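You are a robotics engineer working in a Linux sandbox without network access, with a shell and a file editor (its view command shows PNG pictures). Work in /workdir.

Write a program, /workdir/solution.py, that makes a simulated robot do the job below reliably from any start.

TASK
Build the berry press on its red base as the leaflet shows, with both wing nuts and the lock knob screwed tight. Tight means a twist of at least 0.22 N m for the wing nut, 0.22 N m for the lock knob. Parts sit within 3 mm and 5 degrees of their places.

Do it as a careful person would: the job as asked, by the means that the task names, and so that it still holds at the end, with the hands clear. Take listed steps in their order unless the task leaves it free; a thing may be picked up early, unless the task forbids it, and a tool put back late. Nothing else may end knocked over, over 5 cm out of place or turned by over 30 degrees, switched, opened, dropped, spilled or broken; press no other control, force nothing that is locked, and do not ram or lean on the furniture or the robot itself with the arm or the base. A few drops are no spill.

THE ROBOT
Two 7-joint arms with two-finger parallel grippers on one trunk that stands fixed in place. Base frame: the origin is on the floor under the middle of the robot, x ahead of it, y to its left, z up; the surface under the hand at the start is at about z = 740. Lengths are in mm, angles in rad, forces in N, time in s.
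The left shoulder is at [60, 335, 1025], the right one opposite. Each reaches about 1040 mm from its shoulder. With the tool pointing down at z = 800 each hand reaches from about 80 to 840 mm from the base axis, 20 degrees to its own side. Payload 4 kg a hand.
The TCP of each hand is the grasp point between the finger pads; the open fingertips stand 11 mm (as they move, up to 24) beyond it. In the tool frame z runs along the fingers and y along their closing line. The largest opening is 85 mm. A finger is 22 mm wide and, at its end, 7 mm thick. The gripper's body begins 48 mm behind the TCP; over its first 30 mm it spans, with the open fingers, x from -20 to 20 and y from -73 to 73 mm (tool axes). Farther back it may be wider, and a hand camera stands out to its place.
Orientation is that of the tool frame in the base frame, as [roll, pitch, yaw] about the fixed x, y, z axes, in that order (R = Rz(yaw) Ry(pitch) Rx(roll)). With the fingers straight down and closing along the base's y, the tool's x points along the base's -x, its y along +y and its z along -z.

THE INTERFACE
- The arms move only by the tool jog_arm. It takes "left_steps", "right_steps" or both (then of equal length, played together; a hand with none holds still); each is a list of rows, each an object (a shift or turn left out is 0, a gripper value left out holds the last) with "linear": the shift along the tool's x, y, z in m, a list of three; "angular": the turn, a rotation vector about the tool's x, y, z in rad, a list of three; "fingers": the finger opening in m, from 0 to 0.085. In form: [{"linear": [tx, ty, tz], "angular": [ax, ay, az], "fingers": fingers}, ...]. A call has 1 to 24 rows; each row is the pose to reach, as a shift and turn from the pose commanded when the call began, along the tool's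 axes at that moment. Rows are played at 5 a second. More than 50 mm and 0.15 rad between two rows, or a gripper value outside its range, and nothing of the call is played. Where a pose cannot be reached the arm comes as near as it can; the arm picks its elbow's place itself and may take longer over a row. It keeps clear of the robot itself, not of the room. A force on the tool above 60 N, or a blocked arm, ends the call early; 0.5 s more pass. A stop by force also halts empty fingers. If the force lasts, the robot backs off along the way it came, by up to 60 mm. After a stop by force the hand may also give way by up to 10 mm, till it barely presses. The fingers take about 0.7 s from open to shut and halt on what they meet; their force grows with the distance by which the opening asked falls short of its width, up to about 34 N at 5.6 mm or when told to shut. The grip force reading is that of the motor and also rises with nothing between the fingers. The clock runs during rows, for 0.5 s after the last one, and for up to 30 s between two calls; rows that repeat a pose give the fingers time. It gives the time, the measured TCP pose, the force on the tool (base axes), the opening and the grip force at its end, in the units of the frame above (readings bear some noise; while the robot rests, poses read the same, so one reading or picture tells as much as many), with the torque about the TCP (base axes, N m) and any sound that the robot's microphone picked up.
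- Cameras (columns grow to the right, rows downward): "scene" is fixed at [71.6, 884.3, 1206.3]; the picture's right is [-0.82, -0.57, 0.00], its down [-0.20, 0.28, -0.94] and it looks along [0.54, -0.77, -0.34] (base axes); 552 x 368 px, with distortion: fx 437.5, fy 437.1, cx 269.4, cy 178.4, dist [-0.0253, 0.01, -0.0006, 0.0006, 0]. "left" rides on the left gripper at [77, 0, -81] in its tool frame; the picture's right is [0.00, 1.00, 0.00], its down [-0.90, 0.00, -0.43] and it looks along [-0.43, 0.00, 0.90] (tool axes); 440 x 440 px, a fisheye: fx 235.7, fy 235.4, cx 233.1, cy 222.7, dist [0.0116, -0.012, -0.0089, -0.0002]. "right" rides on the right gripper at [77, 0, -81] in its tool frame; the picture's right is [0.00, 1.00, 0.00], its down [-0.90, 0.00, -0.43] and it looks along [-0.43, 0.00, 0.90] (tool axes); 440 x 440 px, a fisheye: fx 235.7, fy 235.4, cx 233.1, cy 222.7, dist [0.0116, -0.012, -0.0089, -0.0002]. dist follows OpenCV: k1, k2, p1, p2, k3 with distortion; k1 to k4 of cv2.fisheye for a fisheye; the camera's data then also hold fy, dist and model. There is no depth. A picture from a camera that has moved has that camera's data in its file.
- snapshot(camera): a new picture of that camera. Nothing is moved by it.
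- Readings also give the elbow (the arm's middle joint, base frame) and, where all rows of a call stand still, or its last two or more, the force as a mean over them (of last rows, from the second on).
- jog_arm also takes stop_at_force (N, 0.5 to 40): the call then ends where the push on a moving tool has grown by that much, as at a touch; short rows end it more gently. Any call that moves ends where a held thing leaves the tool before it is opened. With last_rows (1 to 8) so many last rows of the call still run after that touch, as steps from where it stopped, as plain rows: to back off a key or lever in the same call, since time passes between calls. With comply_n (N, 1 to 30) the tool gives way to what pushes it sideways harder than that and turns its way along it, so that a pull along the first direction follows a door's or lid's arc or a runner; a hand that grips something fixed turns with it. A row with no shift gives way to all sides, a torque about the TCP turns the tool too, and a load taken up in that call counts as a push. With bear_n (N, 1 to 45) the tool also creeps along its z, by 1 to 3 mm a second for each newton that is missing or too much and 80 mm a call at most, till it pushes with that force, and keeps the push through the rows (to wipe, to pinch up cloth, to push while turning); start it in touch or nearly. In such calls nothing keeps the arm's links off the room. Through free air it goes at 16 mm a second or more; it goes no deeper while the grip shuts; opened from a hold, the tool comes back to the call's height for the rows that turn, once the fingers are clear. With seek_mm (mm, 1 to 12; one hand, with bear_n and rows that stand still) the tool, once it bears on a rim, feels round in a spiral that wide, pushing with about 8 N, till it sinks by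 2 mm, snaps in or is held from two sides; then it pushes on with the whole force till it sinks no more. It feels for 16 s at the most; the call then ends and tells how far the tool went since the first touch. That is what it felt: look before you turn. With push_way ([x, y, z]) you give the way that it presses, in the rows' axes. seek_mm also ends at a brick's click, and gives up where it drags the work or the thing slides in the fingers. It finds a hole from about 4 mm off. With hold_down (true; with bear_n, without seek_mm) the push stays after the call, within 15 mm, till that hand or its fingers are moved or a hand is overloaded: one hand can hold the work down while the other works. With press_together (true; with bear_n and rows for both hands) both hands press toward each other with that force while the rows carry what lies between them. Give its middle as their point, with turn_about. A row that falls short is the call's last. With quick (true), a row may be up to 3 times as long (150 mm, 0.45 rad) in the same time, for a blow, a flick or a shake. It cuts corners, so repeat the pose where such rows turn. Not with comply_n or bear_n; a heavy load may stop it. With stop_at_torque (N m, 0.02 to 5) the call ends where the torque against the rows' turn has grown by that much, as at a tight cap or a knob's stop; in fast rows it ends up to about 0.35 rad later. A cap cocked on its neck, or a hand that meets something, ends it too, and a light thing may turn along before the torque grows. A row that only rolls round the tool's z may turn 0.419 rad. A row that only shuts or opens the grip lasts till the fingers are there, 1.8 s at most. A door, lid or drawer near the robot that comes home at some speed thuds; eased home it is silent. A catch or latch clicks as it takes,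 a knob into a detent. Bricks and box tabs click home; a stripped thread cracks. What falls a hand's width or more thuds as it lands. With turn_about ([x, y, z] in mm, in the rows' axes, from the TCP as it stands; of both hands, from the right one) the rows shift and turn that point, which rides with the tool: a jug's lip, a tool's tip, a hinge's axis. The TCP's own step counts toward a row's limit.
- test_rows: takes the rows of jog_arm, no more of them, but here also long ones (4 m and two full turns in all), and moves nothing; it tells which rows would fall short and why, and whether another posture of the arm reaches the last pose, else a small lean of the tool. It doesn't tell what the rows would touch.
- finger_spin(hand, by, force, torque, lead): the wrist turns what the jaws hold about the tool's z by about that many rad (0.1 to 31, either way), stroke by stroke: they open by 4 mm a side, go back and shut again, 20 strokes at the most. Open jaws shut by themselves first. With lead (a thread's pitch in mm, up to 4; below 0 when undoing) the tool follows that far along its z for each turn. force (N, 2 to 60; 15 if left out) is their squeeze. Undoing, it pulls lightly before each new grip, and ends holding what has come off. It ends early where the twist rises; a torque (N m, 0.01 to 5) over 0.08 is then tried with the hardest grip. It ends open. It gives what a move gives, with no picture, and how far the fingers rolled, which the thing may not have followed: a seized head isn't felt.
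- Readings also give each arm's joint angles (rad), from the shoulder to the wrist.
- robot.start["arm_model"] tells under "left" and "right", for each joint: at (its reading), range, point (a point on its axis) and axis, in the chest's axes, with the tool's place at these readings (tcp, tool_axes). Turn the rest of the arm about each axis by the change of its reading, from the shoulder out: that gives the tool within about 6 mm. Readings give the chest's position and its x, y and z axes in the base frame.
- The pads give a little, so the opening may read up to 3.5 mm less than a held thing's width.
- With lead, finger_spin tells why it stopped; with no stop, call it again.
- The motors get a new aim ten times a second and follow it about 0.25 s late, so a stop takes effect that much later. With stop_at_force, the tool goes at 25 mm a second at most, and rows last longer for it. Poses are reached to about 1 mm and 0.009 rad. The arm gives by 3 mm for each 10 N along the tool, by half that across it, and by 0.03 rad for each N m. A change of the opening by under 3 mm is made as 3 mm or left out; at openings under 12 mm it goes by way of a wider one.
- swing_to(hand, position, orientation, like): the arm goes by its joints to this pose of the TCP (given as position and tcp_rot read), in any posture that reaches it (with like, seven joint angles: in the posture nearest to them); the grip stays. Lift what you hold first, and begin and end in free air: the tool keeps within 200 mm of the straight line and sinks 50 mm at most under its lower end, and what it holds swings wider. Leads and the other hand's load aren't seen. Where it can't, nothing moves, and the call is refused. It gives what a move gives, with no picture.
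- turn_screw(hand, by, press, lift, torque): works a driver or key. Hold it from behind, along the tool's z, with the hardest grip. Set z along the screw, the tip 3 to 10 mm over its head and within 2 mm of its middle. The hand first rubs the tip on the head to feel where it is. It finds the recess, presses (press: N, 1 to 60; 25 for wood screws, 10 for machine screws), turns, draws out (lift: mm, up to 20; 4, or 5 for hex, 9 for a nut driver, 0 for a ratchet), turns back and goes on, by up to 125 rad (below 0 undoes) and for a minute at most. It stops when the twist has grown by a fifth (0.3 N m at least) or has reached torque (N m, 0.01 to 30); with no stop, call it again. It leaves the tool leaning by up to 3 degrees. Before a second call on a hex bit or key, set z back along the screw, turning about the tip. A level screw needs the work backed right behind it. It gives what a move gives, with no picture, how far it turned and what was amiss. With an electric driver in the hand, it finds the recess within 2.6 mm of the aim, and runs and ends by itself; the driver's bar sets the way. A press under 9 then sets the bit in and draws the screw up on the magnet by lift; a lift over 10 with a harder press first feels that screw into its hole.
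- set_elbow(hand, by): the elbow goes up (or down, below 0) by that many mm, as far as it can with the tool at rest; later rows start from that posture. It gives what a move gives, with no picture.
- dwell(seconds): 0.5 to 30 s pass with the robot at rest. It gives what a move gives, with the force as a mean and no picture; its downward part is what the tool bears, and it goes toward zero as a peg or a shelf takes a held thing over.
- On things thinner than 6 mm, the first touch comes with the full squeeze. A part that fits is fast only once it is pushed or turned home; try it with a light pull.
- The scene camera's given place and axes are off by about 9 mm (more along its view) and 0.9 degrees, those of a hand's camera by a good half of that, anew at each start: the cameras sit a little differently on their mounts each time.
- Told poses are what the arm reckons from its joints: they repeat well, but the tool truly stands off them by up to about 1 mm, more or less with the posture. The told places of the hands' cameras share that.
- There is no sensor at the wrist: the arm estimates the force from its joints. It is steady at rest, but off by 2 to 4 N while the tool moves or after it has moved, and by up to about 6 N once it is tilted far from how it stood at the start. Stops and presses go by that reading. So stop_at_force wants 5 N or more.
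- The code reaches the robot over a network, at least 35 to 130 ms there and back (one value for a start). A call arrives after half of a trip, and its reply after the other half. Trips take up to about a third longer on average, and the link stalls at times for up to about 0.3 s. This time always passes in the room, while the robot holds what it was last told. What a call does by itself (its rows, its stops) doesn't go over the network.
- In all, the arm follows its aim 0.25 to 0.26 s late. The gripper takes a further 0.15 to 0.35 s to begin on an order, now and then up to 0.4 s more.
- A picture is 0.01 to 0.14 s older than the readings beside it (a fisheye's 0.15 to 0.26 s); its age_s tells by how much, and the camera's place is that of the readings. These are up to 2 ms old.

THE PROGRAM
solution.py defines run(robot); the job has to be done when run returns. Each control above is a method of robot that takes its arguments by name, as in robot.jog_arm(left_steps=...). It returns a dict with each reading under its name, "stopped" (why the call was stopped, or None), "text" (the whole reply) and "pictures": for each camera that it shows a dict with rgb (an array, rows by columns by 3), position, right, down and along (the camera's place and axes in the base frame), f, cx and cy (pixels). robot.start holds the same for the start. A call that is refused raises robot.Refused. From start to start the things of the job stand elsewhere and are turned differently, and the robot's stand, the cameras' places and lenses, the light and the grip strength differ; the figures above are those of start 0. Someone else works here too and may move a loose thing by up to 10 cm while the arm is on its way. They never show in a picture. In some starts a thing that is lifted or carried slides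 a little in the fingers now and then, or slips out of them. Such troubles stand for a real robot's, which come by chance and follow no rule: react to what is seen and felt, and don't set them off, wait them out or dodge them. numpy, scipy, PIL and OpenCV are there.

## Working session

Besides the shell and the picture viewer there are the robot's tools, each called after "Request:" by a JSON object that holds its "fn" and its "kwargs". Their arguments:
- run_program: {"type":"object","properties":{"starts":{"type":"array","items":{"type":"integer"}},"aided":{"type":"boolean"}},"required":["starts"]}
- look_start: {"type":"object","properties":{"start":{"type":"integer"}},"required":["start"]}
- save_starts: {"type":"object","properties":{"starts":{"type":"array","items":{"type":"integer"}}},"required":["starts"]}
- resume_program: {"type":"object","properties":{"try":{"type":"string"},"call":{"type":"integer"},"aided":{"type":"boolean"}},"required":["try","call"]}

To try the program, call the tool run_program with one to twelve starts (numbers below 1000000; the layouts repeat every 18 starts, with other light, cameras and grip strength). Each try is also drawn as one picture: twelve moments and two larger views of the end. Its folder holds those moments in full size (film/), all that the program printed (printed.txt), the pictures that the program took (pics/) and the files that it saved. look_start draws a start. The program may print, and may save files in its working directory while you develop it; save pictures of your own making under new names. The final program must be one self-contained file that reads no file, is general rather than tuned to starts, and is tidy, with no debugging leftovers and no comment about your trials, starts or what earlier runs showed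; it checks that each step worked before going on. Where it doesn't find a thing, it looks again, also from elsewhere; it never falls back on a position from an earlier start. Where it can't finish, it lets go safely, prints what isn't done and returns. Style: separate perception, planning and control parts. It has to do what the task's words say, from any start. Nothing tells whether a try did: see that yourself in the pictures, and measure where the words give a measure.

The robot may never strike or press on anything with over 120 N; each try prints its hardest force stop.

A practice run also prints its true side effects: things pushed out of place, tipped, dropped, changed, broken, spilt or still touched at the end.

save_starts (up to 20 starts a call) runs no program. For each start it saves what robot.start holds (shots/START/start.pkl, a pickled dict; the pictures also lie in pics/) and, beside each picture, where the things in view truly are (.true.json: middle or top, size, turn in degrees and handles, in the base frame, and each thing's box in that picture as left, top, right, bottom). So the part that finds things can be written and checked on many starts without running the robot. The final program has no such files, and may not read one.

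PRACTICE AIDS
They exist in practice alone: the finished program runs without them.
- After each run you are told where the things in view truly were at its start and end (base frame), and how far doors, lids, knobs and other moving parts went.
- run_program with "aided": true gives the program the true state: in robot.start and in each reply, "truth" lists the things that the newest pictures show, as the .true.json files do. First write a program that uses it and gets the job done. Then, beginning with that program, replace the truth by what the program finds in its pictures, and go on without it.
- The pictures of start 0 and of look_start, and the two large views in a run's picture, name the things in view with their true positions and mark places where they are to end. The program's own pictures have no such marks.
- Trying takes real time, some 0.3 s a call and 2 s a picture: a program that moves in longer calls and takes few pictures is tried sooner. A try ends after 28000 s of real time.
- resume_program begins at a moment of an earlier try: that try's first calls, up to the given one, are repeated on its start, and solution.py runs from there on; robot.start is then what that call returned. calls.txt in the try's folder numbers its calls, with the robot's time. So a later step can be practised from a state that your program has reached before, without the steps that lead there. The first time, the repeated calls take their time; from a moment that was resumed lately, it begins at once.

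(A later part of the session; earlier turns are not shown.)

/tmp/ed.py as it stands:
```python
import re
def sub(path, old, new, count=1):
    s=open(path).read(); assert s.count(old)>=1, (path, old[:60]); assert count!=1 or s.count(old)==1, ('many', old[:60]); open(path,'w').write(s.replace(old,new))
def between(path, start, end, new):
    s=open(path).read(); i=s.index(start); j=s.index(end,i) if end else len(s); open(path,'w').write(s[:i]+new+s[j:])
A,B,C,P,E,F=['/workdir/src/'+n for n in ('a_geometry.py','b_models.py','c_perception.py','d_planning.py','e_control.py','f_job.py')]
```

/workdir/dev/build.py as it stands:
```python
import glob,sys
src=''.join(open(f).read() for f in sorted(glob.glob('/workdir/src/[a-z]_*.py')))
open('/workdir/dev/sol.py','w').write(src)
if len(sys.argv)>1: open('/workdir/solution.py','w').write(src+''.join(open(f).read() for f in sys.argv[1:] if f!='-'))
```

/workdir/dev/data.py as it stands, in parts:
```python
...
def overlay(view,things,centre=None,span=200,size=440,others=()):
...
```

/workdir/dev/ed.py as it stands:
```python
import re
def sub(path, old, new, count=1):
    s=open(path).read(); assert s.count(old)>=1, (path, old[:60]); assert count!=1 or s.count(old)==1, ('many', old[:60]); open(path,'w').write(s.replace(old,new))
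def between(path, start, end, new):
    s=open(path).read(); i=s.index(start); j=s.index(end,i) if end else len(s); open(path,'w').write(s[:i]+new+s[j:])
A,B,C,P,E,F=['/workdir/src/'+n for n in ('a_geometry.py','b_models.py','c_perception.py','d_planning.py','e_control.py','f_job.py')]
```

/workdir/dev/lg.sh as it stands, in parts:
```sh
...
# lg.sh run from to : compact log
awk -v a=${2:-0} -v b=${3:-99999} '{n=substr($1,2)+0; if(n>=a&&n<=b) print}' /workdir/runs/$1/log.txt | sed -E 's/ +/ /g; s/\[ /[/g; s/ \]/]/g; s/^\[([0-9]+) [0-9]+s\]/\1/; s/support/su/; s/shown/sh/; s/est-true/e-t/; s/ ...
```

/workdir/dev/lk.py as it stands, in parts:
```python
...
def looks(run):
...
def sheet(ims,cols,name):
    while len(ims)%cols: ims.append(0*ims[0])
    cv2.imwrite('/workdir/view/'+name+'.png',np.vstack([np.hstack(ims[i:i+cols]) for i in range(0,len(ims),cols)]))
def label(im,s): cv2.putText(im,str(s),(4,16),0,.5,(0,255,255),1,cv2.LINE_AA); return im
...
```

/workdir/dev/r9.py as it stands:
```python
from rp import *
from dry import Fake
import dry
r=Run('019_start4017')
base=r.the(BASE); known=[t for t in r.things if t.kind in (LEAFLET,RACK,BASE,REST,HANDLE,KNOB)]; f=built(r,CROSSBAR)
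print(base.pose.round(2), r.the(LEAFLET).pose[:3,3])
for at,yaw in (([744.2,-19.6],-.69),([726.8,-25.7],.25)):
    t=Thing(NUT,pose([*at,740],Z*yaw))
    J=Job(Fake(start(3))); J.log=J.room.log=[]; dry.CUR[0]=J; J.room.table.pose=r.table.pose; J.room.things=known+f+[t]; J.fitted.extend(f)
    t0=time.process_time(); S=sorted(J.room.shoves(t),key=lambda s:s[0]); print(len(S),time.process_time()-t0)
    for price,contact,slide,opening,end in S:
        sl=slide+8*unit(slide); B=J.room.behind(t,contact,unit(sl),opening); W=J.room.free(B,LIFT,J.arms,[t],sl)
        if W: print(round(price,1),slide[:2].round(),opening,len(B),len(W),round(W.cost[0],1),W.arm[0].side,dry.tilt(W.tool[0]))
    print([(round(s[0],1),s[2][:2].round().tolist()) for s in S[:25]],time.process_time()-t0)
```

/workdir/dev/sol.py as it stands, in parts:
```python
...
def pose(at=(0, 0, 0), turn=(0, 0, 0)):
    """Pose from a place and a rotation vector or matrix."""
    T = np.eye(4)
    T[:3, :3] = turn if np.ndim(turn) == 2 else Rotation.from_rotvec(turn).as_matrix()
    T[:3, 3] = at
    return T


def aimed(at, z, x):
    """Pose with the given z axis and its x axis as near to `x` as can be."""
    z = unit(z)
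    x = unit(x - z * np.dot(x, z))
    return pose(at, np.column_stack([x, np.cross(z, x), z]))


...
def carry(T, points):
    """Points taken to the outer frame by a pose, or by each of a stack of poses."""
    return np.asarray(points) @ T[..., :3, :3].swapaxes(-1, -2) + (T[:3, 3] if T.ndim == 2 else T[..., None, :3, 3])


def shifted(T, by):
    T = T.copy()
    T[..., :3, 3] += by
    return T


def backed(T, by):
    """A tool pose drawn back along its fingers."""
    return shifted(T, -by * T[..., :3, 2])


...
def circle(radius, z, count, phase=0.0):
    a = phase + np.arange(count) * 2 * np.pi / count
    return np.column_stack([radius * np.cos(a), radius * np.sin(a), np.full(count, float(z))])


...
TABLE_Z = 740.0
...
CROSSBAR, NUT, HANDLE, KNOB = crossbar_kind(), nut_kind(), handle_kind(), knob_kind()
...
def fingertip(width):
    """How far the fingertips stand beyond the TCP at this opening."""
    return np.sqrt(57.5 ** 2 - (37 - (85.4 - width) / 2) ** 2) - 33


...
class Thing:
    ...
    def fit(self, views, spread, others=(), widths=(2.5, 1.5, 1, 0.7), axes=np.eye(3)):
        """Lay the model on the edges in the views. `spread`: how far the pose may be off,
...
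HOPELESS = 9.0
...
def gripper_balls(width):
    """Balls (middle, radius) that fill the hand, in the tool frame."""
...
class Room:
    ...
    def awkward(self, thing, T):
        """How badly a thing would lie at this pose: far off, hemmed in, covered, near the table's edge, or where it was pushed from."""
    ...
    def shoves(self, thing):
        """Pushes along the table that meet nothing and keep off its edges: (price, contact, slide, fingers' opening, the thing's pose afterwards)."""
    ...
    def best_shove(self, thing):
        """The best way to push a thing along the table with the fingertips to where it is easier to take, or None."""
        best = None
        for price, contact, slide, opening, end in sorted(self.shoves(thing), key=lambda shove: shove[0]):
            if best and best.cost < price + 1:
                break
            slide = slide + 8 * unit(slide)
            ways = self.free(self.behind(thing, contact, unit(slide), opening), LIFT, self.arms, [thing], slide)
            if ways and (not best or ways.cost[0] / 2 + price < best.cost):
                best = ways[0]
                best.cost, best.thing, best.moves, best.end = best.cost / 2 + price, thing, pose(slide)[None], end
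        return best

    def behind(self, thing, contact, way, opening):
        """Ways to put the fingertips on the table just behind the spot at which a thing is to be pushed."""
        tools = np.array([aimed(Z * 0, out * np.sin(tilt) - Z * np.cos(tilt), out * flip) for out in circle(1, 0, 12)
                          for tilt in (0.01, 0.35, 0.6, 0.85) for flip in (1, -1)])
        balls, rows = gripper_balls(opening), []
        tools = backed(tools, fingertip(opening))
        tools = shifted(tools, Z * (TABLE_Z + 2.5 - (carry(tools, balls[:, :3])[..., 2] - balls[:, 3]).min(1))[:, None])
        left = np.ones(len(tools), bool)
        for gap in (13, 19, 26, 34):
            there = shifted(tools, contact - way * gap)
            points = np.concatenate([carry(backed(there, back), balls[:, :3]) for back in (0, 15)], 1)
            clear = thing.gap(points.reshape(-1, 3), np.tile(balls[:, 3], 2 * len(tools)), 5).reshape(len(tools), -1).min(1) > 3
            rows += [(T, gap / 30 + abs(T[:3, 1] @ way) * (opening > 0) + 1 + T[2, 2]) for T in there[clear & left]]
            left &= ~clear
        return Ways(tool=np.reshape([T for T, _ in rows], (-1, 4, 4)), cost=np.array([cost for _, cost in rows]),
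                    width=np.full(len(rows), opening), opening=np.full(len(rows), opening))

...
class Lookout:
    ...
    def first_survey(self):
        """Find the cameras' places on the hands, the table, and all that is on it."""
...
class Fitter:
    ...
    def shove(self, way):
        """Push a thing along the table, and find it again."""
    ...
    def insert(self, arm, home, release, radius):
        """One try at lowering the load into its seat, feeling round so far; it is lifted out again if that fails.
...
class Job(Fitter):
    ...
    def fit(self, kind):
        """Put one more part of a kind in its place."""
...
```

```bash
cd /workdir; python3 - <<'E'
import sys; sys.path.insert(0,'dev')
from ed import *
sub(P,'''        tools = np.array([aimed(Z * 0, out * np.sin(tilt) - Z * np.cos(tilt), out * flip) for out in circle(1, 0, 12)
                          for tilt in (0.01, 0.35, 0.6, 0.85) for flip in (1, -1)])
        balls, rows = gripper_balls(opening), []
        tools = backed(tools, fingertip(opening))
        tools = shifted(tools, Z * (TABLE_Z + 2.5 - (carry(tools, balls[:, :3])[..., 2] - balls[:, 3]).min(1))[:, None])
''','''        tools = np.array([aimed(Z * 0, out * np.sin(tilt) - Z * np.cos(tilt), out) @ pose(turn=Z * roll) for out in circle(1, 0, 16)
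                          for tilt in (0.01, 0.35, 0.6, 0.85) for roll in np.arange(4 if tilt > 0.1 else 1) * np.pi / 2])
        balls, rows = gripper_balls(opening), []
        tools = backed(tools, fingertip(opening))
        heights = carry(tools, balls[:, :3])[..., 2] - balls[:, 3]
        tools = shifted(tools, Z * (TABLE_Z + 2.5 - heights.min(1))[:, None])[balls[heights.argmin(1), 2] > 0]
''')
E
cd dev; python3 build.py; time python3 r9.py; cat fuzz.py
```

```text
[[ -0.     1.    -0.   625.02]
 [ -1.    -0.     0.   -29.63]
 [  0.     0.     1.   740.  ]
 [  0.     0.     0.     1.  ]] [841.15  31.06 724.84]
77 1.395418397
7.5 [ 42. -42.] 0 192 2 1.9 left 49
7.9 [ 31. -74.] 0 192 2 2.1 left 49
9.0 [31. 74.] 14 188 1 2.6 right 49
12.1 [ 28. -28.] 0 192 3 1.4 left 49
12.1 [23. 55.] 14 188 1 2.2 right 49
12.3 [28. 28.] 14 188 1 3.0 right 49
12.7 [ 23. -55.] 0 192 1 1.6 left 49
13.3 [15. 37.] 14 188 1 1.9 right 49
13.5 [14. 14.] 14 188 1 2.6 right 49
13.9 [ 8. 18.] 14 188 2 1.8 right 49
13.9 [ 14. -14.] 0 192 3 1.1 left 49
14.4 [ -0. -60.] 14 190 1 2.3 left 49
14.5 [ 15. -37.] 0 192 6 1.3 left 49
14.5 [ 0. 40.] 14 190 1 2.2 right 49
14.8 [ -0. -40.] 14 190 2 1.9 left 49
14.8 [ -0. -20.] 14 190 3 1.9 left 49
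14.9 [ 0. 20.] 14 190 2 1.8 right 49
14.9 [  8. -18.] 0 192 5 1.2 left 49
15.2 [ -8. -18.] 14 188 3 1.9 left 49
16.3 [-8. 18.] 0 192 2 1.2 right 34
16.5 [-14.  14.] 0 192 2 1.6 right 34
16.7 [-15. -37.] 14 188 1 2.1 left 49
16.7 [-15.  37.] 0 192 1 1.6 right 49
17.9 [-18.  -8.] 14 190 3 1.9 left 49
18.8 [-21. -21.] 14 188 2 2.0 left 49
19.2 [-28.  28.] 0 192 1 1.9 right 49
22.3 [-28.  11.] 0 192 1 2.0 right 49
24.5 [-37. -15.] 14 190 1 3.0 right 49
[(np.float64(5.0), [-0.0, -120.0]), (np.float64(6.1), [0.0, 120.0]), (np.float64(6.4), [57.0, -57.0]), (np.float64(6.4), [38.0, -92.0]), (np.float64(6.6), [46.0, -111.0]), (np.float64(7.0), [-0.0, -100.0]), (np.float64(7.5), [42.0, -42.0]), (np.float64(7.6), [0.0, 100.0]), (np.float64(7.7), [-46.0, 111.0]), (np.float64(7.9), [31.0, -74.0]), (np.float64(8.1), [38.0, 92.0]), (np.float64(8.1), [57.0, 57.0]), (np.float64(8.5), [46.0, 111.0]), (np.float64(8.7), [71.0, -71.0]), (np.float64(9.0), [31.0, 74.0]), (np.float64(9.1), [42.0, 42.0]), (np.float64(9.3), [0.0, 80.0]), (np.float64(10.1), [65.0, 27.0]), (np.float64(10.4), [60.0, 0.0]), (np.float64(10.5), [71.0, 71.0]), (np.float64(10.8), [65.0, -27.0]), (np.float64(12.1), [28.0, -28.0]), (np.float64(12.1), [23.0, 55.0]), (np.float64(12.3), [46.0, 19.0]), (np.float64(12.3), [28.0, 28.0])] 12.876401755
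78 1.210601222000001
23.1 [-14. -14.] 0 192 2 1.4 left 49
24.5 [-18.   8.] 0 190 2 2.3 right 49
25.0 [-18.  -8.] 0 192 3 1.8 right 49
25.9 [-20.   0.] 0 192 3 1.9 right 49
[(np.float64(4.8), [-0.0, -120.0]), (np.float64(4.8), [0.0, 120.0]), (np.float64(5.3), [0.0, 100.0]), (np.float64(5.5), [-0.0, -100.0]), (np.float64(5.9), [38.0, 92.0]), (np.float64(5.9), [31.0, 74.0]), (np.float64(6.1), [46.0, 111.0]), (np.float64(7.9), [0.0, 80.0]), (np.float64(8.0), [23.0, 55.0]), (np.float64(8.3), [-0.0, -80.0]), (np.float64(8.7), [42.0, 42.0]), (np.float64(8.8), [71.0, -71.0]), (np.float64(8.8), [46.0, -111.0]), (np.float64(8.9), [57.0, 57.0]), (np.float64(9.1), [85.0, -85.0]), (np.float64(10.0), [57.0, -57.0]), (np.float64(10.8), [83.0, -34.0]), (np.float64(11.4), [65.0, -27.0]), (np.float64(11.5), [60.0, 0.0]), (np.float64(11.8), [55.0, 23.0]), (np.float64(11.9), [80.0, 0.0]), (np.float64(12.0), [38.0, -92.0]), (np.float64(12.0), [102.0, -42.0]), (np.float64(12.3), [74.0, 31.0]), (np.float64(12.4), [85.0, 85.0])] 15.130262897999998
from dry import *
import dry
Lookout.search_near=Lookout.search_everywhere=lambda *a:None
RS=[None]
def noisy(s,arm,view,doubt=0.4):
    if doubt>1:
        r=RS[0]; arm.load.held=pose(r.randn(3)*[.7,.4,.9],r.randn(3)*.008)@arm.load.held
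Job.check_load=noisy
def conf(s,arm,t):
    return np.eye(4)
osd=Job.set_down
def sd(s,arm):
    t=osd(s,arm); r=RS[0]
    if t.kind is NUT and abs(t.pose[2,2])<.5: t.pose=laid_level(Thing(NUT,t.pose@pose(turn=Z*r.choice([0,NUT_ROLL,-NUT_ROLL]))))[0]
    t.pose=shifted(turned(t.pose,Z*r.randn()*(.4 if t.kind.round else .02),t.middle),r.randn(3)*[1,1,0])
    s.log[-1]+=f'@{np.degrees(np.arccos(np.clip(t.pose[2,2],-1,1))):.0f}'
    return t
Job.set_down=sd
Job.screw=lambda s,t:s.tight.append(t)
LAY=[0,1,2,3,5,6,7,8,9,10,11,12,14,15,16,17]
KS=[STAVE]*3+[HOOP,SLEEVE,PLUNGER,PLUNGER,CROSSBAR,CROSSBAR,NUT,NUT,HANDLE,KNOB,KNOB]
def case(seed):
    r=RS[0]=np.random.RandomState(seed); n=LAY[r.randint(16)]; kind=KS[r.randint(len(KS))]
    R=Fake(start(n)); J=Job(R); J.log=J.room.log=[]; CUR[0]=J; table,W=world(n); J.room.table.pose=table; J.room.things=W
    J.room.homes={a:J.room.parking(a.chain) for a in J.arms}
    for t in W: t.views=[]; settle(t,J.room.without(t))
    base=J.the(BASE)
    def seat(t):
        seats,c=J.free_seats(t.kind); t.pose=seats[np.argmin(c)]; J.fitted.append(t)
        if t.kind in TWISTS: J.tight.append(t)
    for k in PARTS[:PARTS.index(kind)]:
        for t in [t for t in W if t.kind is k]: seat(t)
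    mine=[t for t in W if t.kind is kind]; r.shuffle(mine); t=mine[0]
    for o in mine[1:]: seat(o)
    mode='move' if r.rand()<.25 else 'drop'; old=t.pose
    for _ in range(500):
        if mode=='move': T=shifted(turned(laid_level(Thing(kind,old))[0],Z*r.uniform(-.6,.6),carry(old,kind.middle)),heading(r.uniform(0,7))*r.uniform(30,100))
        else:
            s=r.rand(); at=carry(old,kind.middle)*s+(1-s)*base.pose[:3,3]+r.randn(3)*80; at[2]=TABLE_Z
            rests=kind.rests[:1]*3+kind.rests[1:2] if kind is STAVE else kind.rests[:4] if kind is NUT else kind.rests
            T=pose(at,Z*r.uniform(0,7))@rests[r.randint(len(rests))]
        t.pose=T; skin=carry(T,kind.skin)
        legs=carry(base.pose,circle(92,8,4,np.pi/4))
        if t.gap(legs,0,20).min()>11 and norm((legs-t.middle)[:,:2]).min()>(80 if kind is HOOP else 0) and norm((t.middle-base.pose[:3,3])[:2])>60 and J.room.inset(skin).min()>5 and J.room.gap(skin[None]+Z*4,0.,[t])[0]>1 and all(t.gap(carry(o.pose,o.kind.skin),0,2).min()>0 for o in J.room.without(t)): break
    else: return None
    return J,t,f'{seed} L{n} {mode} {kind.name} tilt{np.degrees(np.arccos(np.clip(T[2,2],-1,1))):.0f} at{t.middle[:2].round()} base{norm((t.middle-base.pose[:3,3])[:2]):.0f}'
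def go(seed):
    t0=time.process_time(); c=case(seed)
    if c is None: return
    J,t,name=c; out='ok'
    oa=J.advance; cnt=[0]
    def adv(*a,**k):
        cnt[0]+=1
        if time.process_time()-t0>70: raise Stuck('cpu')
        return oa(*a,**k)
    J.advance=adv
    try: J.fit(t.kind)
    except Stuck as e: out='STUCK'
    print(out,name,f'moves {cnt[0]} cpu {time.process_time()-t0:.0f}',' '.join(J.log)[:420] if out!='ok' or cnt[0]>8 or VERB else '',flush=True)
if __name__=='__main__':
    for s in (range(*map(int,sys.argv[1].split(':'))) if ':' in sys.argv[1] else map(int,sys.argv[1:])): go(s)
real	0m25.884s
user	0m29.836s
sys	0m0.963s
```

```bash
cd /workdir; python3 - <<'E'
import sys; sys.path.insert(0,'dev')
from ed import *
sub(P,'''        best = None
        for price, contact, slide, opening, end in sorted(self.shoves(thing), key=lambda shove: shove[0]):
            if best and best.cost < price + 1:
''','''        best, unmoved = None, HOPELESS + self.awkward(thing, thing.pose)
        for price, contact, slide, opening, end in sorted(self.shoves(thing), key=lambda shove: shove[0]):
            if price > unmoved + 3 or best and best.cost < price + 1:
''')
E
cat > dev/x6.py <<'E'


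def plan(job):
    job.lookout.first_survey()
    job.clear_ground = lambda: False
    job.fit(CROSSBAR)
E
python3 dev/build.py dev/wrap.py dev/x6.py; mkdir -p /tmp/fz_new /tmp/fz_old; cd dev; for d in new old; do cp *.py /tmp/fz_$d/; ln -sf /workdir/dev/cache_* /tmp/fz_$d/; done; cp /tmp/solution_v7.py /tmp/fz_old/sol.py; sed -i 's/def noisy(s,arm,view,doubt=0.4):/def noisy(s,arm,view,doubt=0.4):\n    if doubt<1: return True/' fuzz.py /tmp/fz_new/fuzz.py /tmp/fz_old/fuzz.py; head -12 data.py; (cd /tmp/fz_new; OMP_NUM_THREADS=1 nohup python3 fuzz.py 0:160 > out.txt 2>&1 &) ; (cd /tmp/fz_old; OMP_NUM_THREADS=1 nohup python3 fuzz.py 0:160 > out.txt 2>&1 &) ; sleep 20; cat /tmp/fz_*/out.txt
```

```text
import sys,pickle,glob,json,time; sys.path.insert(0,'/workdir/dev')
import numpy as np
np.set_printoptions(suppress=True,precision=2,linewidth=200)
SURVEYS={int(d.split('start')[1]):d for d in glob.glob('/workdir/runs/00[45]_start*')}
NAMES={'base':'base','stave':'stave','hoop':'hoop','sleeve':'sleeve','plunger':'plunger','crossbar':'crossbar','nut':'wing nut','handle':'handle','knob':'lock knob','rack':'rack','rest':'rest'}
def truth(s):
    T={}
    for f in glob.glob(f'/workdir/shots/{s}/pics/*.true.json'):
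        d=json.load(open(f))
        for t in (d if isinstance(d,list) else d.get('things',d)): T[(t['name'],tuple(t['centre']))]=t
    return [dict(t,kind=NAMES[t['name'].split()[-1]]) for t in T.values()]
def store(s): return pickle.load(open(SURVEYS[s]+'/store.pkl','rb'))
ok 0 L14 drop plunger tilt0 at[ 792. -301.] base261 moves 2 cpu 2 
ok 1 L6 drop handle tilt0 at[597. -88.] base74 moves 3 cpu 13 
ok 2 L9 drop lock knob tilt64 at[536. 420.] base370 moves 3 cpu 2 
ok 0 L14 drop plunger tilt0 at[ 792. -301.] base261 moves 2 cpu 3 
ok 1 L6 drop handle tilt0 at[597. -88.] base74 moves 3 cpu 13 
ok 2 L9 drop lock knob tilt64 at[536. 420.] base370 moves 3 cpu 2 
```

Request:
{"fn": "run_program", "kwargs": {"starts": [4024,3034,3052,3020,3056,3074]}}

```text
start 4024: the program ran to its end; ended at 167 s after 93 calls; force stops 0; side effects: none; picture: runs/022_start4024/film.png
truly, at the start (base frame, mm): berry press base middle [429.0, -514.0, 849.0], turned -43.0 degrees; oak stave middle [880.0, -241.0, 797.0], turned 127.0 degrees; oak stave middle [774.0, -272.0, 751.0], turned -70.0 degrees; oak stave middle [680.0, -91.0, 746.0], turned -29.0 degrees; oak stave middle [798.0, -506.0, 746.0], turned 103.0 degrees; oak stave middle [604.0, -348.0, 746.0], turned -96.0 degrees; oak stave middle [466.0, -332.0, 746.0], turned -29.0 degrees; oak stave middle [646.0, -563.0, 746.0], turned 93.0 degrees; oak stave middle [907.0, -383.0, 746.0], turned -127.0 degrees; basket hoop middle [577.0, -253.0, 751.0], turned 57.0 degrees; sieve sleeve middle [365.0, -716.0, 802.0], turned -157.0 degrees; wooden plunger middle [383.0, -903.0, 804.0], turned -144.0 degrees; press crossbar middle [125.0, -777.0, 755.0], turned -153.0 degrees; press handle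 middle [562.0, -673.0, 749.0], turned -171.0 degrees; wing nut middle [465.0, -810.0, 749.0], turned -63.0 degrees; wing nut middle [193.0, -893.0, 749.0], turned 169.0 degrees
truly, at the end (base frame, mm): berry press base middle [429.0, -514.0, 849.0], turned -43.0 degrees; oak stave middle [880.0, -241.0, 797.0], turned 127.0 degrees; oak stave middle [774.0, -272.0, 751.0], turned -70.0 degrees; oak stave middle [680.0, -91.0, 746.0], turned -29.0 degrees; oak stave middle [798.0, -506.0, 746.0], turned 103.0 degrees; oak stave middle [604.0, -348.0, 746.0], turned -96.0 degrees; oak stave middle [466.0, -332.0, 746.0], turned -29.0 degrees; oak stave middle [646.0, -563.0, 746.0], turned 93.0 degrees; oak stave middle [907.0, -383.0, 746.0], turned -127.0 degrees; basket hoop middle [577.0, -253.0, 751.0], turned 57.0 degrees; sieve sleeve middle [365.0, -716.0, 802.0], turned -157.0 degrees; wooden plunger middle [383.0, -903.0, 804.0], turned -144.0 degrees; press crossbar middle [437.0, -505.0, 963.0], turned -43.0 degrees; press handle middle [562.0, -673.0, 749.0], turned -171.0 degrees; wing nut middle [465.0, -810.0, 749.0], turned -63.0 degrees; wing nut middle [193.0, -893.0, 749.0], turned 169.0 degrees
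 | 167s

start 3034: the program ran to its end; ended at 151 s after 82 calls; force stops 0; side effects: none; picture: runs/022_start3034/film.png
truly, at the start (base frame, mm): berry press base middle [429.0, -514.0, 849.0], turned -43.0 degrees; oak stave middle [880.0, -241.0, 797.0], turned 127.0 degrees; oak stave middle [774.0, -272.0, 751.0], turned -70.0 degrees; oak stave middle [680.0, -91.0, 746.0], turned -29.0 degrees; oak stave middle [798.0, -506.0, 746.0], turned 103.0 degrees; oak stave middle [604.0, -348.0, 746.0], turned -96.0 degrees; oak stave middle [466.0, -332.0, 746.0], turned -29.0 degrees; oak stave middle [646.0, -563.0, 746.0], turned 93.0 degrees; oak stave middle [907.0, -383.0, 746.0], turned -127.0 degrees; basket hoop middle [577.0, -253.0, 751.0], turned 57.0 degrees; sieve sleeve middle [365.0, -716.0, 802.0], turned -157.0 degrees; wooden plunger middle [383.0, -903.0, 804.0], turned -144.0 degrees; press crossbar middle [125.0, -777.0, 755.0], turned -153.0 degrees; press handle middle [562.0, -673.0, 749.0], turned -171.0 degrees; wing nut middle [465.0, -810.0, 749.0], turned -63.0 degrees; wing nut middle [193.0, -893.0, 749.0], turned 169.0 degrees
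truly, at the end (base frame, mm): berry press base middle [429.0, -514.0, 849.0], turned -43.0 degrees; oak stave middle [880.0, -241.0, 797.0], turned 127.0 degrees; oak stave middle [774.0, -272.0, 751.0], turned -70.0 degrees; oak stave middle [680.0, -91.0, 746.0], turned -29.0 degrees; oak stave middle [798.0, -506.0, 746.0], turned 103.0 degrees; oak stave middle [604.0, -348.0, 746.0], turned -96.0 degrees; oak stave middle [466.0, -332.0, 746.0], turned -29.0 degrees; oak stave middle [646.0, -563.0, 746.0], turned 93.0 degrees; oak stave middle [907.0, -383.0, 746.0], turned -127.0 degrees; basket hoop middle [577.0, -253.0, 751.0], turned 57.0 degrees; sieve sleeve middle [365.0, -716.0, 802.0], turned -157.0 degrees; wooden plunger middle [383.0, -903.0, 804.0], turned -144.0 degrees; press crossbar middle [435.0, -506.0, 963.0], turned 137.0 degrees; press handle middle [562.0, -673.0, 749.0], turned -171.0 degrees; wing nut middle [465.0, -810.0, 749.0], turned -63.0 degrees; wing nut middle [193.0, -893.0, 749.0], turned 169.0 degrees
 | 151s

start 3052: the program ran to its end; ended at 152 s after 89 calls; force stops 0; side effects: none; picture: runs/022_start3052/film.png
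truly, at the start (base frame, mm): berry press base middle [429.0, -514.0, 849.0], turned -43.0 degrees; oak stave middle [880.0, -241.0, 797.0], turned 127.0 degrees; oak stave middle [774.0, -272.0, 751.0], turned -70.0 degrees; oak stave middle [680.0, -91.0, 746.0], turned -29.0 degrees; oak stave middle [798.0, -506.0, 746.0], turned 103.0 degrees; oak stave middle [604.0, -348.0, 746.0], turned -96.0 degrees; oak stave middle [466.0, -332.0, 746.0], turned -29.0 degrees; oak stave middle [646.0, -563.0, 746.0], turned 93.0 degrees; oak stave middle [907.0, -383.0, 746.0], turned -127.0 degrees; basket hoop middle [577.0, -253.0, 751.0], turned 57.0 degrees; sieve sleeve middle [365.0, -716.0, 802.0], turned -157.0 degrees; wooden plunger middle [383.0, -903.0, 804.0], turned -144.0 degrees; press crossbar middle [125.0, -777.0, 755.0], turned -153.0 degrees; press handle middle [562.0, -673.0, 749.0], turned -171.0 degrees; wing nut middle [465.0, -810.0, 749.0], turned -63.0 degrees; wing nut middle [193.0, -893.0, 749.0], turned 169.0 degrees
truly, at the end (base frame, mm): berry press base middle [429.0, -514.0, 849.0], turned -43.0 degrees; oak stave middle [880.0, -241.0, 797.0], turned 127.0 degrees; oak stave middle [774.0, -272.0, 751.0], turned -70.0 degrees; oak stave middle [680.0, -91.0, 746.0], turned -29.0 degrees; oak stave middle [798.0, -506.0, 746.0], turned 103.0 degrees; oak stave middle [604.0, -348.0, 746.0], turned -96.0 degrees; oak stave middle [466.0, -332.0, 746.0], turned -29.0 degrees; oak stave middle [646.0, -563.0, 746.0], turned 93.0 degrees; oak stave middle [907.0, -383.0, 746.0], turned -127.0 degrees; basket hoop middle [577.0, -253.0, 751.0], turned 57.0 degrees; sieve sleeve middle [365.0, -716.0, 802.0], turned -157.0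 degrees; wooden plunger middle [383.0, -903.0, 804.0], turned -144.0 degrees; press crossbar middle [438.0, -506.0, 963.0], turned -43.0 degrees; press handle middle [562.0, -673.0, 749.0], turned -171.0 degrees; wing nut middle [465.0, -810.0, 749.0], turned -63.0 degrees; wing nut middle [193.0, -893.0, 749.0], turned 169.0 degrees
 | 152s

start 3020: the program ran to its end; ended at 145 s after 87 calls; force stops 0; side effects: bp bar is still touched; picture: runs/022_start3020/film.png
truly, at the start (base frame, mm): berry press base middle [627.0, -90.0, 849.0], turned -89.0 degrees; oak stave middle [464.0, 443.0, 746.0], turned -12.0 degrees; oak stave middle [586.0, 381.0, 746.0], turned -151.0 degrees; oak stave middle [718.0, 322.0, 746.0], turned -165.0 degrees; oak stave middle [473.0, -59.0, 746.0], turned 80.0 degrees; oak stave middle [816.0, 148.0, 746.0], turned 169.0 degrees; oak stave middle [556.0, 83.0, 746.0], turned 90.0 degrees; oak stave middle [840.0, 294.0, 746.0], turned -47.0 degrees; oak stave middle [671.0, 67.0, 746.0], turned 123.0 degrees; basket hoop middle [529.0, 199.0, 751.0], turned 172.0 degrees; sieve sleeve middle [713.0, -286.0, 802.0], turned -17.0 degrees; wooden plunger middle [782.0, -432.0, 804.0], turned 33.0 degrees; press crossbar middle [384.0, -271.0, 755.0], turned 93.0 degrees; press handle middle [663.0, -566.0, 749.0], turned 22.0 degrees; wing nut middle [786.0, -96.0, 749.0], turned -71.0 degrees; wing nut middle [659.0, -397.0, 749.0], turned -175.0 degrees
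truly, at the end (base frame, mm): berry press base middle [627.0, -90.0, 849.0], turned -89.0 degrees; oak stave middle [464.0, 443.0, 746.0], turned -12.0 degrees; oak stave middle [586.0, 381.0, 746.0], turned -151.0 degrees; oak stave middle [718.0, 322.0, 746.0], turned -165.0 degrees; oak stave middle [473.0, -59.0, 746.0], turned 80.0 degrees; oak stave middle [816.0, 148.0, 746.0], turned 169.0 degrees; oak stave middle [556.0, 83.0, 746.0], turned 90.0 degrees; oak stave middle [840.0, 294.0, 746.0], turned -47.0 degrees; oak stave middle [671.0, 67.0, 746.0], turned 123.0 degrees; basket hoop middle [529.0, 199.0, 751.0], turned 172.0 degrees; sieve sleeve middle [713.0, -286.0, 802.0], turned -17.0 degrees; wooden plunger middle [782.0, -432.0, 804.0], turned 33.0 degrees; press crossbar middle [364.0, -272.0, 787.0], turned 93.0 degrees; press handle middle [663.0, -566.0, 749.0], turned 22.0 degrees; wing nut middle [786.0, -96.0, 749.0], turned -71.0 degrees; wing nut middle [659.0, -397.0, 749.0], turned -175.0 degrees
STUCK a crossbar could not be fitted
there is no place for crossbar | there is no place for crossbar | there is no place for crossbar | there is no place for crossbar | there is no place for crossbar | there is no place for crossbar | there is no place for crossbar | there is no place for crossbar | there is no place for crossbar | there is no place for crossbar | there is no place for crossbar | there is no place for crossbar | there is no place for crossbar | there is no place for crossbar | there is no place for crossbar | there | 145s

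start 3056: the program ran to its end; ended at 133 s after 77 calls; force stops 0; side effects: none; picture: runs/022_start3056/film.png
truly, at the start (base frame, mm): berry press base middle [627.0, -90.0, 849.0], turned -89.0 degrees; oak stave middle [464.0, 443.0, 746.0], turned -12.0 degrees; oak stave middle [586.0, 381.0, 746.0], turned -151.0 degrees; oak stave middle [718.0, 322.0, 746.0], turned -165.0 degrees; oak stave middle [473.0, -59.0, 746.0], turned 80.0 degrees; oak stave middle [816.0, 148.0, 746.0], turned 169.0 degrees; oak stave middle [556.0, 83.0, 746.0], turned 90.0 degrees; oak stave middle [840.0, 294.0, 746.0], turned -47.0 degrees; oak stave middle [671.0, 67.0, 746.0], turned 123.0 degrees; basket hoop middle [529.0, 199.0, 751.0], turned 172.0 degrees; sieve sleeve middle [713.0, -286.0, 802.0], turned -17.0 degrees; wooden plunger middle [782.0, -432.0, 804.0], turned 33.0 degrees; press crossbar middle [384.0, -271.0, 755.0], turned 93.0 degrees; press handle middle [663.0, -566.0, 749.0], turned 22.0 degrees; wing nut middle [786.0, -96.0, 749.0], turned -71.0 degrees; wing nut middle [659.0, -397.0, 749.0], turned -175.0 degrees
truly, at the end (base frame, mm): berry press base middle [627.0, -90.0, 849.0], turned -89.0 degrees; oak stave middle [464.0, 443.0, 746.0], turned -12.0 degrees; oak stave middle [586.0, 381.0, 746.0], turned -151.0 degrees; oak stave middle [718.0, 322.0, 746.0], turned -165.0 degrees; oak stave middle [473.0, -59.0, 746.0], turned 80.0 degrees; oak stave middle [816.0, 148.0, 746.0], turned 169.0 degrees; oak stave middle [556.0, 83.0, 746.0], turned 90.0 degrees; oak stave middle [840.0, 294.0, 746.0], turned -47.0 degrees; oak stave middle [671.0, 67.0, 746.0], turned 123.0 degrees; basket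 hoop middle [529.0, 199.0, 751.0], turned 172.0 degrees; sieve sleeve middle [713.0, -286.0, 802.0], turned -17.0 degrees; wooden plunger middle [782.0, -432.0, 804.0], turned 33.0 degrees; press crossbar middle [639.0, -89.0, 963.0], turned 90.0 degrees; press handle middle [663.0, -566.0, 749.0], turned 22.0 degrees; wing nut middle [786.0, -96.0, 749.0], turned -71.0 degrees; wing nut middle [659.0, -397.0, 749.0], turned -175.0 degrees
 | 133s

start 3074: the program ran to its end; ended at 147 s after 87 calls; force stops 0; side effects: bp bar is still touched; picture: runs/022_start3074/film.png
truly, at the start (base frame, mm): berry press base middle [627.0, -90.0, 849.0], turned -89.0 degrees; oak stave middle [464.0, 443.0, 746.0], turned -12.0 degrees; oak stave middle [586.0, 381.0, 746.0], turned -151.0 degrees; oak stave middle [718.0, 322.0, 746.0], turned -165.0 degrees; oak stave middle [473.0, -59.0, 746.0], turned 80.0 degrees; oak stave middle [816.0, 148.0, 746.0], turned 169.0 degrees; oak stave middle [556.0, 83.0, 746.0], turned 90.0 degrees; oak stave middle [840.0, 294.0, 746.0], turned -47.0 degrees; oak stave middle [671.0, 67.0, 746.0], turned 123.0 degrees; basket hoop middle [529.0, 199.0, 751.0], turned 172.0 degrees; sieve sleeve middle [713.0, -286.0, 802.0], turned -17.0 degrees; wooden plunger middle [782.0, -432.0, 804.0], turned 33.0 degrees; press crossbar middle [384.0, -271.0, 755.0], turned 93.0 degrees; press handle middle [663.0, -566.0, 749.0], turned 22.0 degrees; wing nut middle [786.0, -96.0, 749.0], turned -71.0 degrees; wing nut middle [659.0, -397.0, 749.0], turned -175.0 degrees
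truly, at the end (base frame, mm): berry press base middle [627.0, -90.0, 849.0], turned -89.0 degrees; oak stave middle [464.0, 443.0, 746.0], turned -12.0 degrees; oak stave middle [586.0, 381.0, 746.0], turned -151.0 degrees; oak stave middle [718.0, 322.0, 746.0], turned -165.0 degrees; oak stave middle [473.0, -59.0, 746.0], turned 80.0 degrees; oak stave middle [816.0, 148.0, 746.0], turned 169.0 degrees; oak stave middle [556.0, 83.0, 746.0], turned 90.0 degrees; oak stave middle [840.0, 294.0, 746.0], turned -47.0 degrees; oak stave middle [671.0, 67.0, 746.0], turned 123.0 degrees; basket hoop middle [529.0, 199.0, 751.0], turned 172.0 degrees; sieve sleeve middle [713.0, -286.0, 802.0], turned -17.0 degrees; wooden plunger middle [782.0, -432.0, 804.0], turned 33.0 degrees; press crossbar middle [365.0, -272.0, 787.0], turned 93.0 degrees; press handle middle [663.0, -566.0, 749.0], turned 22.0 degrees; wing nut middle [786.0, -96.0, 749.0], turned -71.0 degrees; wing nut middle [659.0, -397.0, 749.0], turned -175.0 degrees
STUCK a crossbar could not be fitted
there is no place for crossbar | there is no place for crossbar | there is no place for crossbar | there is no place for crossbar | there is no place for crossbar | there is no place for crossbar | there is no place for crossbar | there is no place for crossbar | there is no place for crossbar | there is no place for crossbar | there is no place for crossbar | there is no place for crossbar | there is no place for crossbar | there is no place for crossbar | there is no place for crossbar | there | 146s
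```

```bash
cd /workdir/runs; for s in 4024 3034 3052 3020 3056 3074; do echo == $s; grep -E "FETCH|confirm|in hand|release|seat|SEEK" 022_start$s/log.txt | cut -c1-160 | sed 's/no truth//'; n=$(grep -m1 "in hand" 022_start$s/log.txt | sed -E 's/\[([0-9]+) .*/\1/'); awk -v a=$((n-7)) -v b=$((n-3)) '$1>=a && $1<=b' 022_start$s/calls.log | cut -c1-170 | sed -E 's/jog_arm//; s/M\[[^]]*\]//; s/  */ /g'; done; cd ../dev; cat > r10.py <<'E'
from lk import *
ims=[]
for s in (4024,3034,3052,3020,3056,3074):
    for L in [L for L in looks(f'022_start{s}') if L['load']][:2]:
        ims.append(label(overlay(L['view'],[],size=380),f"{s} {L['call']}"))
sheet(ims,4,'a')
E
python3 r10.py
```

```text
== 4024
[49 65s] FETCH crossbar at [ 125.1 -778.3  755. ] right tilt 15 w 10 cost 5.5 direct True moves 2 [0. 0. 3.]
[55 95s]  confirm moved 0.5 turn 0.1 
[65 108s]  in hand support 0.52 shown 0.82 moved [26.  -0.6 24.5] turn [-0.1 49.7 -0.2] 
[69 117s]  in hand support 0.45 shown 0.78 moved [-2.1  0.2 -0.6] turn [-0.1 -0.2 -0.1] 
[72 127s]  SEEK 4  it sank and bears again, or i
[75 130s]  in hand support 0.53 shown 0.74 moved [-2.7  0.6 -1.3] turn [-0.3 -0.1  0.1] 
[79 133s]  in hand support 0.53 shown 0.74 moved [-0.1 -0.1 -0.3] turn [-0.1 -0.1  0. ] 
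[83 155s]  SEEK 6 
[86 157s]  in hand support 0.56 shown 0.70 moved [-0.9  0.7 -1.1] turn [-0.6 -0.4  0.2] 
[86 157s]  release at [ 436.9 -504.4  966.3] tool tilt 26 F [-1.9, -0.5, 5.4]
[92 165s]  on seat support 0.78 shown 0.96 views 1 misfit 0.39 moved [0.4 0.8 1. ] 
58 101.0 {'stop_at_force': 12} r 3 p[ 142.6 -812.9 770. ] F[-0.9 -0.8 0.7] w29.6/0.2 q7 0.497 
59 102.4 r 2 p[ 142.8 -812.9 770.1] F[-0.6 -0.5 1. ] w10.0/23.1 q7 0.497 
60 103.3 r 2 p[ 142.8 -812.9 770.1] F[-0.4 -0.3 1. ] w10.0/23.1 q7 0.497 
61 104.9 {'stop_at_force': 25} r 4 p[ 143. -813.8 785.7] F[-0.9 0.5 -1.6] w10.0/22.3 q7 0.494 
62 105.8 r 2 p[ 142.9 -812.9 832.5] F[-0.7 0.1 -3.2] w10.0/23.0 q7 0.483 
== 3034
[49 68s] FETCH crossbar at [ 124.6 -777.1  755. ] right tilt 15 w 10 cost 4.4 direct True moves 2 [0. 0. 3.]
[55 111s]  confirm moved 0.5 turn 0.1 
[65 123s]  in hand support 0.50 shown 0.74 moved [23.4 -0.6 25.1] turn [-0.1 63.2 -0.5] 
[69 132s]  in hand support 0.68 shown 0.72 moved [-6.1  0.2  5.1] turn [-0.8  1.4  0.1] 
[75 139s]  in hand support 0.64 shown 0.68 moved [-0.1  0.4  0.4] turn [-0.3 -0.1 -0. ] 
[75 139s]  release at [ 436.7 -505.8  964.6] tool tilt 11 F [1.0, 1.0, -4.6]
[81 146s]  on seat support 0.64 shown 0.96 views 1 misfit 0.32 moved [-1.4  0.2  0.5] 
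58 115.6 {'stop_at_force': 12} r 2 p[ 142.8 -813.5 770.4] F[ 1.2 -0.4 -1.5] w30.0/0.1 q7 0.264 
59 117.0 r 2 p[ 143.2 -813.3 770.6] F[ 1.7 -1. -1.8] w10.0/19.9 q7 0.257 
60 118.0 r 2 p[ 143.1 -813.4 770.6] F[ 1.9 -1. -1.9] w10.0/19.7 q7 0.257 
61 119.4 {'stop_at_force': 25} r 4 p[ 142.3 -813.8 786.2] F[ 2.8 -0.3 -2.2] w10.0/19.8 q7 0.244 
62 120.6 r 2 p[ 143.8 -813.8 833.6] F[ 1.8 0.7 -4.6] w10.0/20.1 q7 0.246 
== 3052
[46 63s] FETCH crossbar at [ 125.  -778.5  755. ] right tilt 15 w 10 cost 4.4 direct True moves 2 [0. 0. 3.]
[51 91s]  confirm moved 1.0 turn 0.0 
[61 103s]  in hand support 0.52 shown 0.81 moved [26.3  0.  24.5] turn [ 0.1 50.  -0.1] 
[65 112s]  in hand support 0.46 shown 0.78 moved [-1.7 -0.6 -1.9] turn [-0.1 -0.2  0.2] 
[69 124s]  SEEK 4  it sank and bears again, or i
[72 126s]  in hand support 0.54 shown 0.68 moved [-2.9  0.5 -0. ] turn [-0.7 -6.1  0.8] 
[76 130s]  in hand support 0.49 shown 0.68 moved [-0.4  0.   0. ] turn [ 0.3 -0.2 -0. ] 
[79 140s]  SEEK 6  it sank and bears again, or i
[82 142s]  in hand support 0.58 shown 0.58 moved [-5.8  1.  -0.2] turn [ 0.1 -7.2 -0.5] 
[82 142s]  release at [ 439.1 -506.3  965.4] tool tilt 33 F [-0.7, -1.1, -3.6]
[88 149s]  on seat support 0.70 shown 0.97 views 1 misfit 0.41 moved [ 1.  -0.9  0.9] 
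54 95.7 {'stop_at_force': 12} r 2 p[ 142.6 -813.4 769.8] F[ 0.5 -0.8 -0.3] w29.9/0.2 q7 0.49 
55 97.3 r 2 p[ 142.8 -813.2 769.6] F[ 0.9 -0.5 -0.4] w9.9/23.1 q7 0.49 
56 98.2 r 2 p[ 142.8 -813.2 769.6] F[ 0.8 -0.5 -0.4] w9.9/23.3 q7 0.49 
57 99.6 {'stop_at_force': 25} r 4 p[ 143.3 -813.2 785.4] F[-0.3 0.1 -2.6] w9.9/22.6 q7 0.487 
58 100.5 r 2 p[ 142.2 -813. 832.4] F[-1.5 0.9 -4.6] w9.9/22.8 q7 0.48 
== 3020
[46 63s] FETCH crossbar at [ 383.9 -270.4  755. ] left tilt 15 w 10 cost 3.8 direct True moves 2 [0. 0. 3.]
[50 87s]  confirm moved 1.4 turn 0.0 
[60 98s]  in hand support 0.52 shown 0.78 moved [29.1 -0.1 25. ] turn [ 0.3 78.8  0.2] 
53 91.0 {'stop_at_force': 12} l 2 p[ 343. -273.9 770.3] F[-1. -1.5 2.9] w30.1/0.1 q7 1.813 
54 92.7 l 2 p[ 343.3 -273.7 770.3] F[-0.6 -2. 2.7] w9.9/32.1 q7 1.813 
55 93.7 l 2 p[ 343.3 -273.6 770.3] F[-1.6 -0.8 4.1] w9.9/31.9 q7 1.813 
56 95.0 {'stop_at_force': 25} l 4 p[ 343.4 -273.8 785.1] F[ 0.6 0.2 -1.6] w9.9/31.8 q7 1.82 
57 96.2 l 2 p[ 343.5 -273.3 833.3] F[-0.6 0. -2.1] w9.9/31.9 q7 1.829 
== 3056
[46 68s] FETCH crossbar at [ 383.8 -271.7  755. ] left tilt 15 w 10 cost 3.8 direct True moves 2 [0. 0. 3.]
[50 93s]  confirm moved 1.1 turn 0.0 
[60 105s]  in hand support 0.72 shown 0.90 moved [-36.    0.2  24.6] turn [  0.2 -96.9  -0.4] 
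[64 113s]  in hand support 0.77 shown 0.84 moved [-3.3  0.3 -1.4] turn [-0.3 -6.3 -0. ] 
[70 121s]  in hand support 0.73 shown 0.80 moved [-0.3  0.2  0.1] turn [-0.1 -0.2  0.1] 
[70 121s]  release at [637.9 -90.4 964.6] tool tilt 28 F [0.0, 2.2, -3.5]
[76 127s]  on seat support 0.73 shown 0.97 views 1 misfit 0.13 moved [-0.2  0.1  0.4] 
53 97.8 {'stop_at_force': 12} l 3 p[ 343.1 -274.7 770.4] F[-2.5 0.2 1.7] w29.7/0.0 q7 -0.874 
54 99.3 l 2 p[ 343. -274.5 770.4] F[-2.9 0.1 1.8] w9.9/26.2 q7 -0.874 
55 100.3 l 2 p[ 343. -274.5 770.4] F[-2.3 -0.1 1.5] w9.9/26.6 q7 -0.874 
56 101.8 {'stop_at_force': 25} l 4 p[ 343. -275.1 785.9] F[-1.1 -1.4 -0.1] w9.9/26.9 q7 -0.866 
57 103.0 l 2 p[ 342.8 -274.6 833. ] F[-4.3 0.2 -3.4] w9.9/26.6 q7 -0.892 
== 3074
[46 65s] FETCH crossbar at [ 383.6 -270.8  755. ] left tilt 15 w 10 cost 3.8 direct True moves 2 [0. 0. 3.]
[50 89s]  confirm moved 0.7 turn 0.1 
[60 100s]  in hand support 0.63 shown 0.94 moved [-26.9   0.4  24.7] turn [  0.1 -77.4   0. ] 
53 93.2 {'stop_at_force': 12} l 2 p[ 344.2 -273.3 770.7] F[ 2.2 -2.4 2.3] w30.5/0.0 q7 -0.899 
54 94.7 l 2 p[ 344.2 -273.1 770.7] F[ 2.5 -2.1 2.5] w10.1/36.9 q7 -0.899 
55 95.7 l 2 p[ 344.2 -273.1 770.7] F[ 2.8 -2.2 2.6] w10.1/36.7 q7 -0.899 
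56 97.1 {'stop_at_force': 25} l 4 p[ 344.2 -273.2 785.5] F[ 3.6 -1.8 -3.1] w10.1/36.5 q7 -0.899 
57 98.1 l 2 p[ 343.2 -272.4 832.7] F[ 2.4 -0.7 -4.3] w10.1/37.0 q7 -0.913 
```

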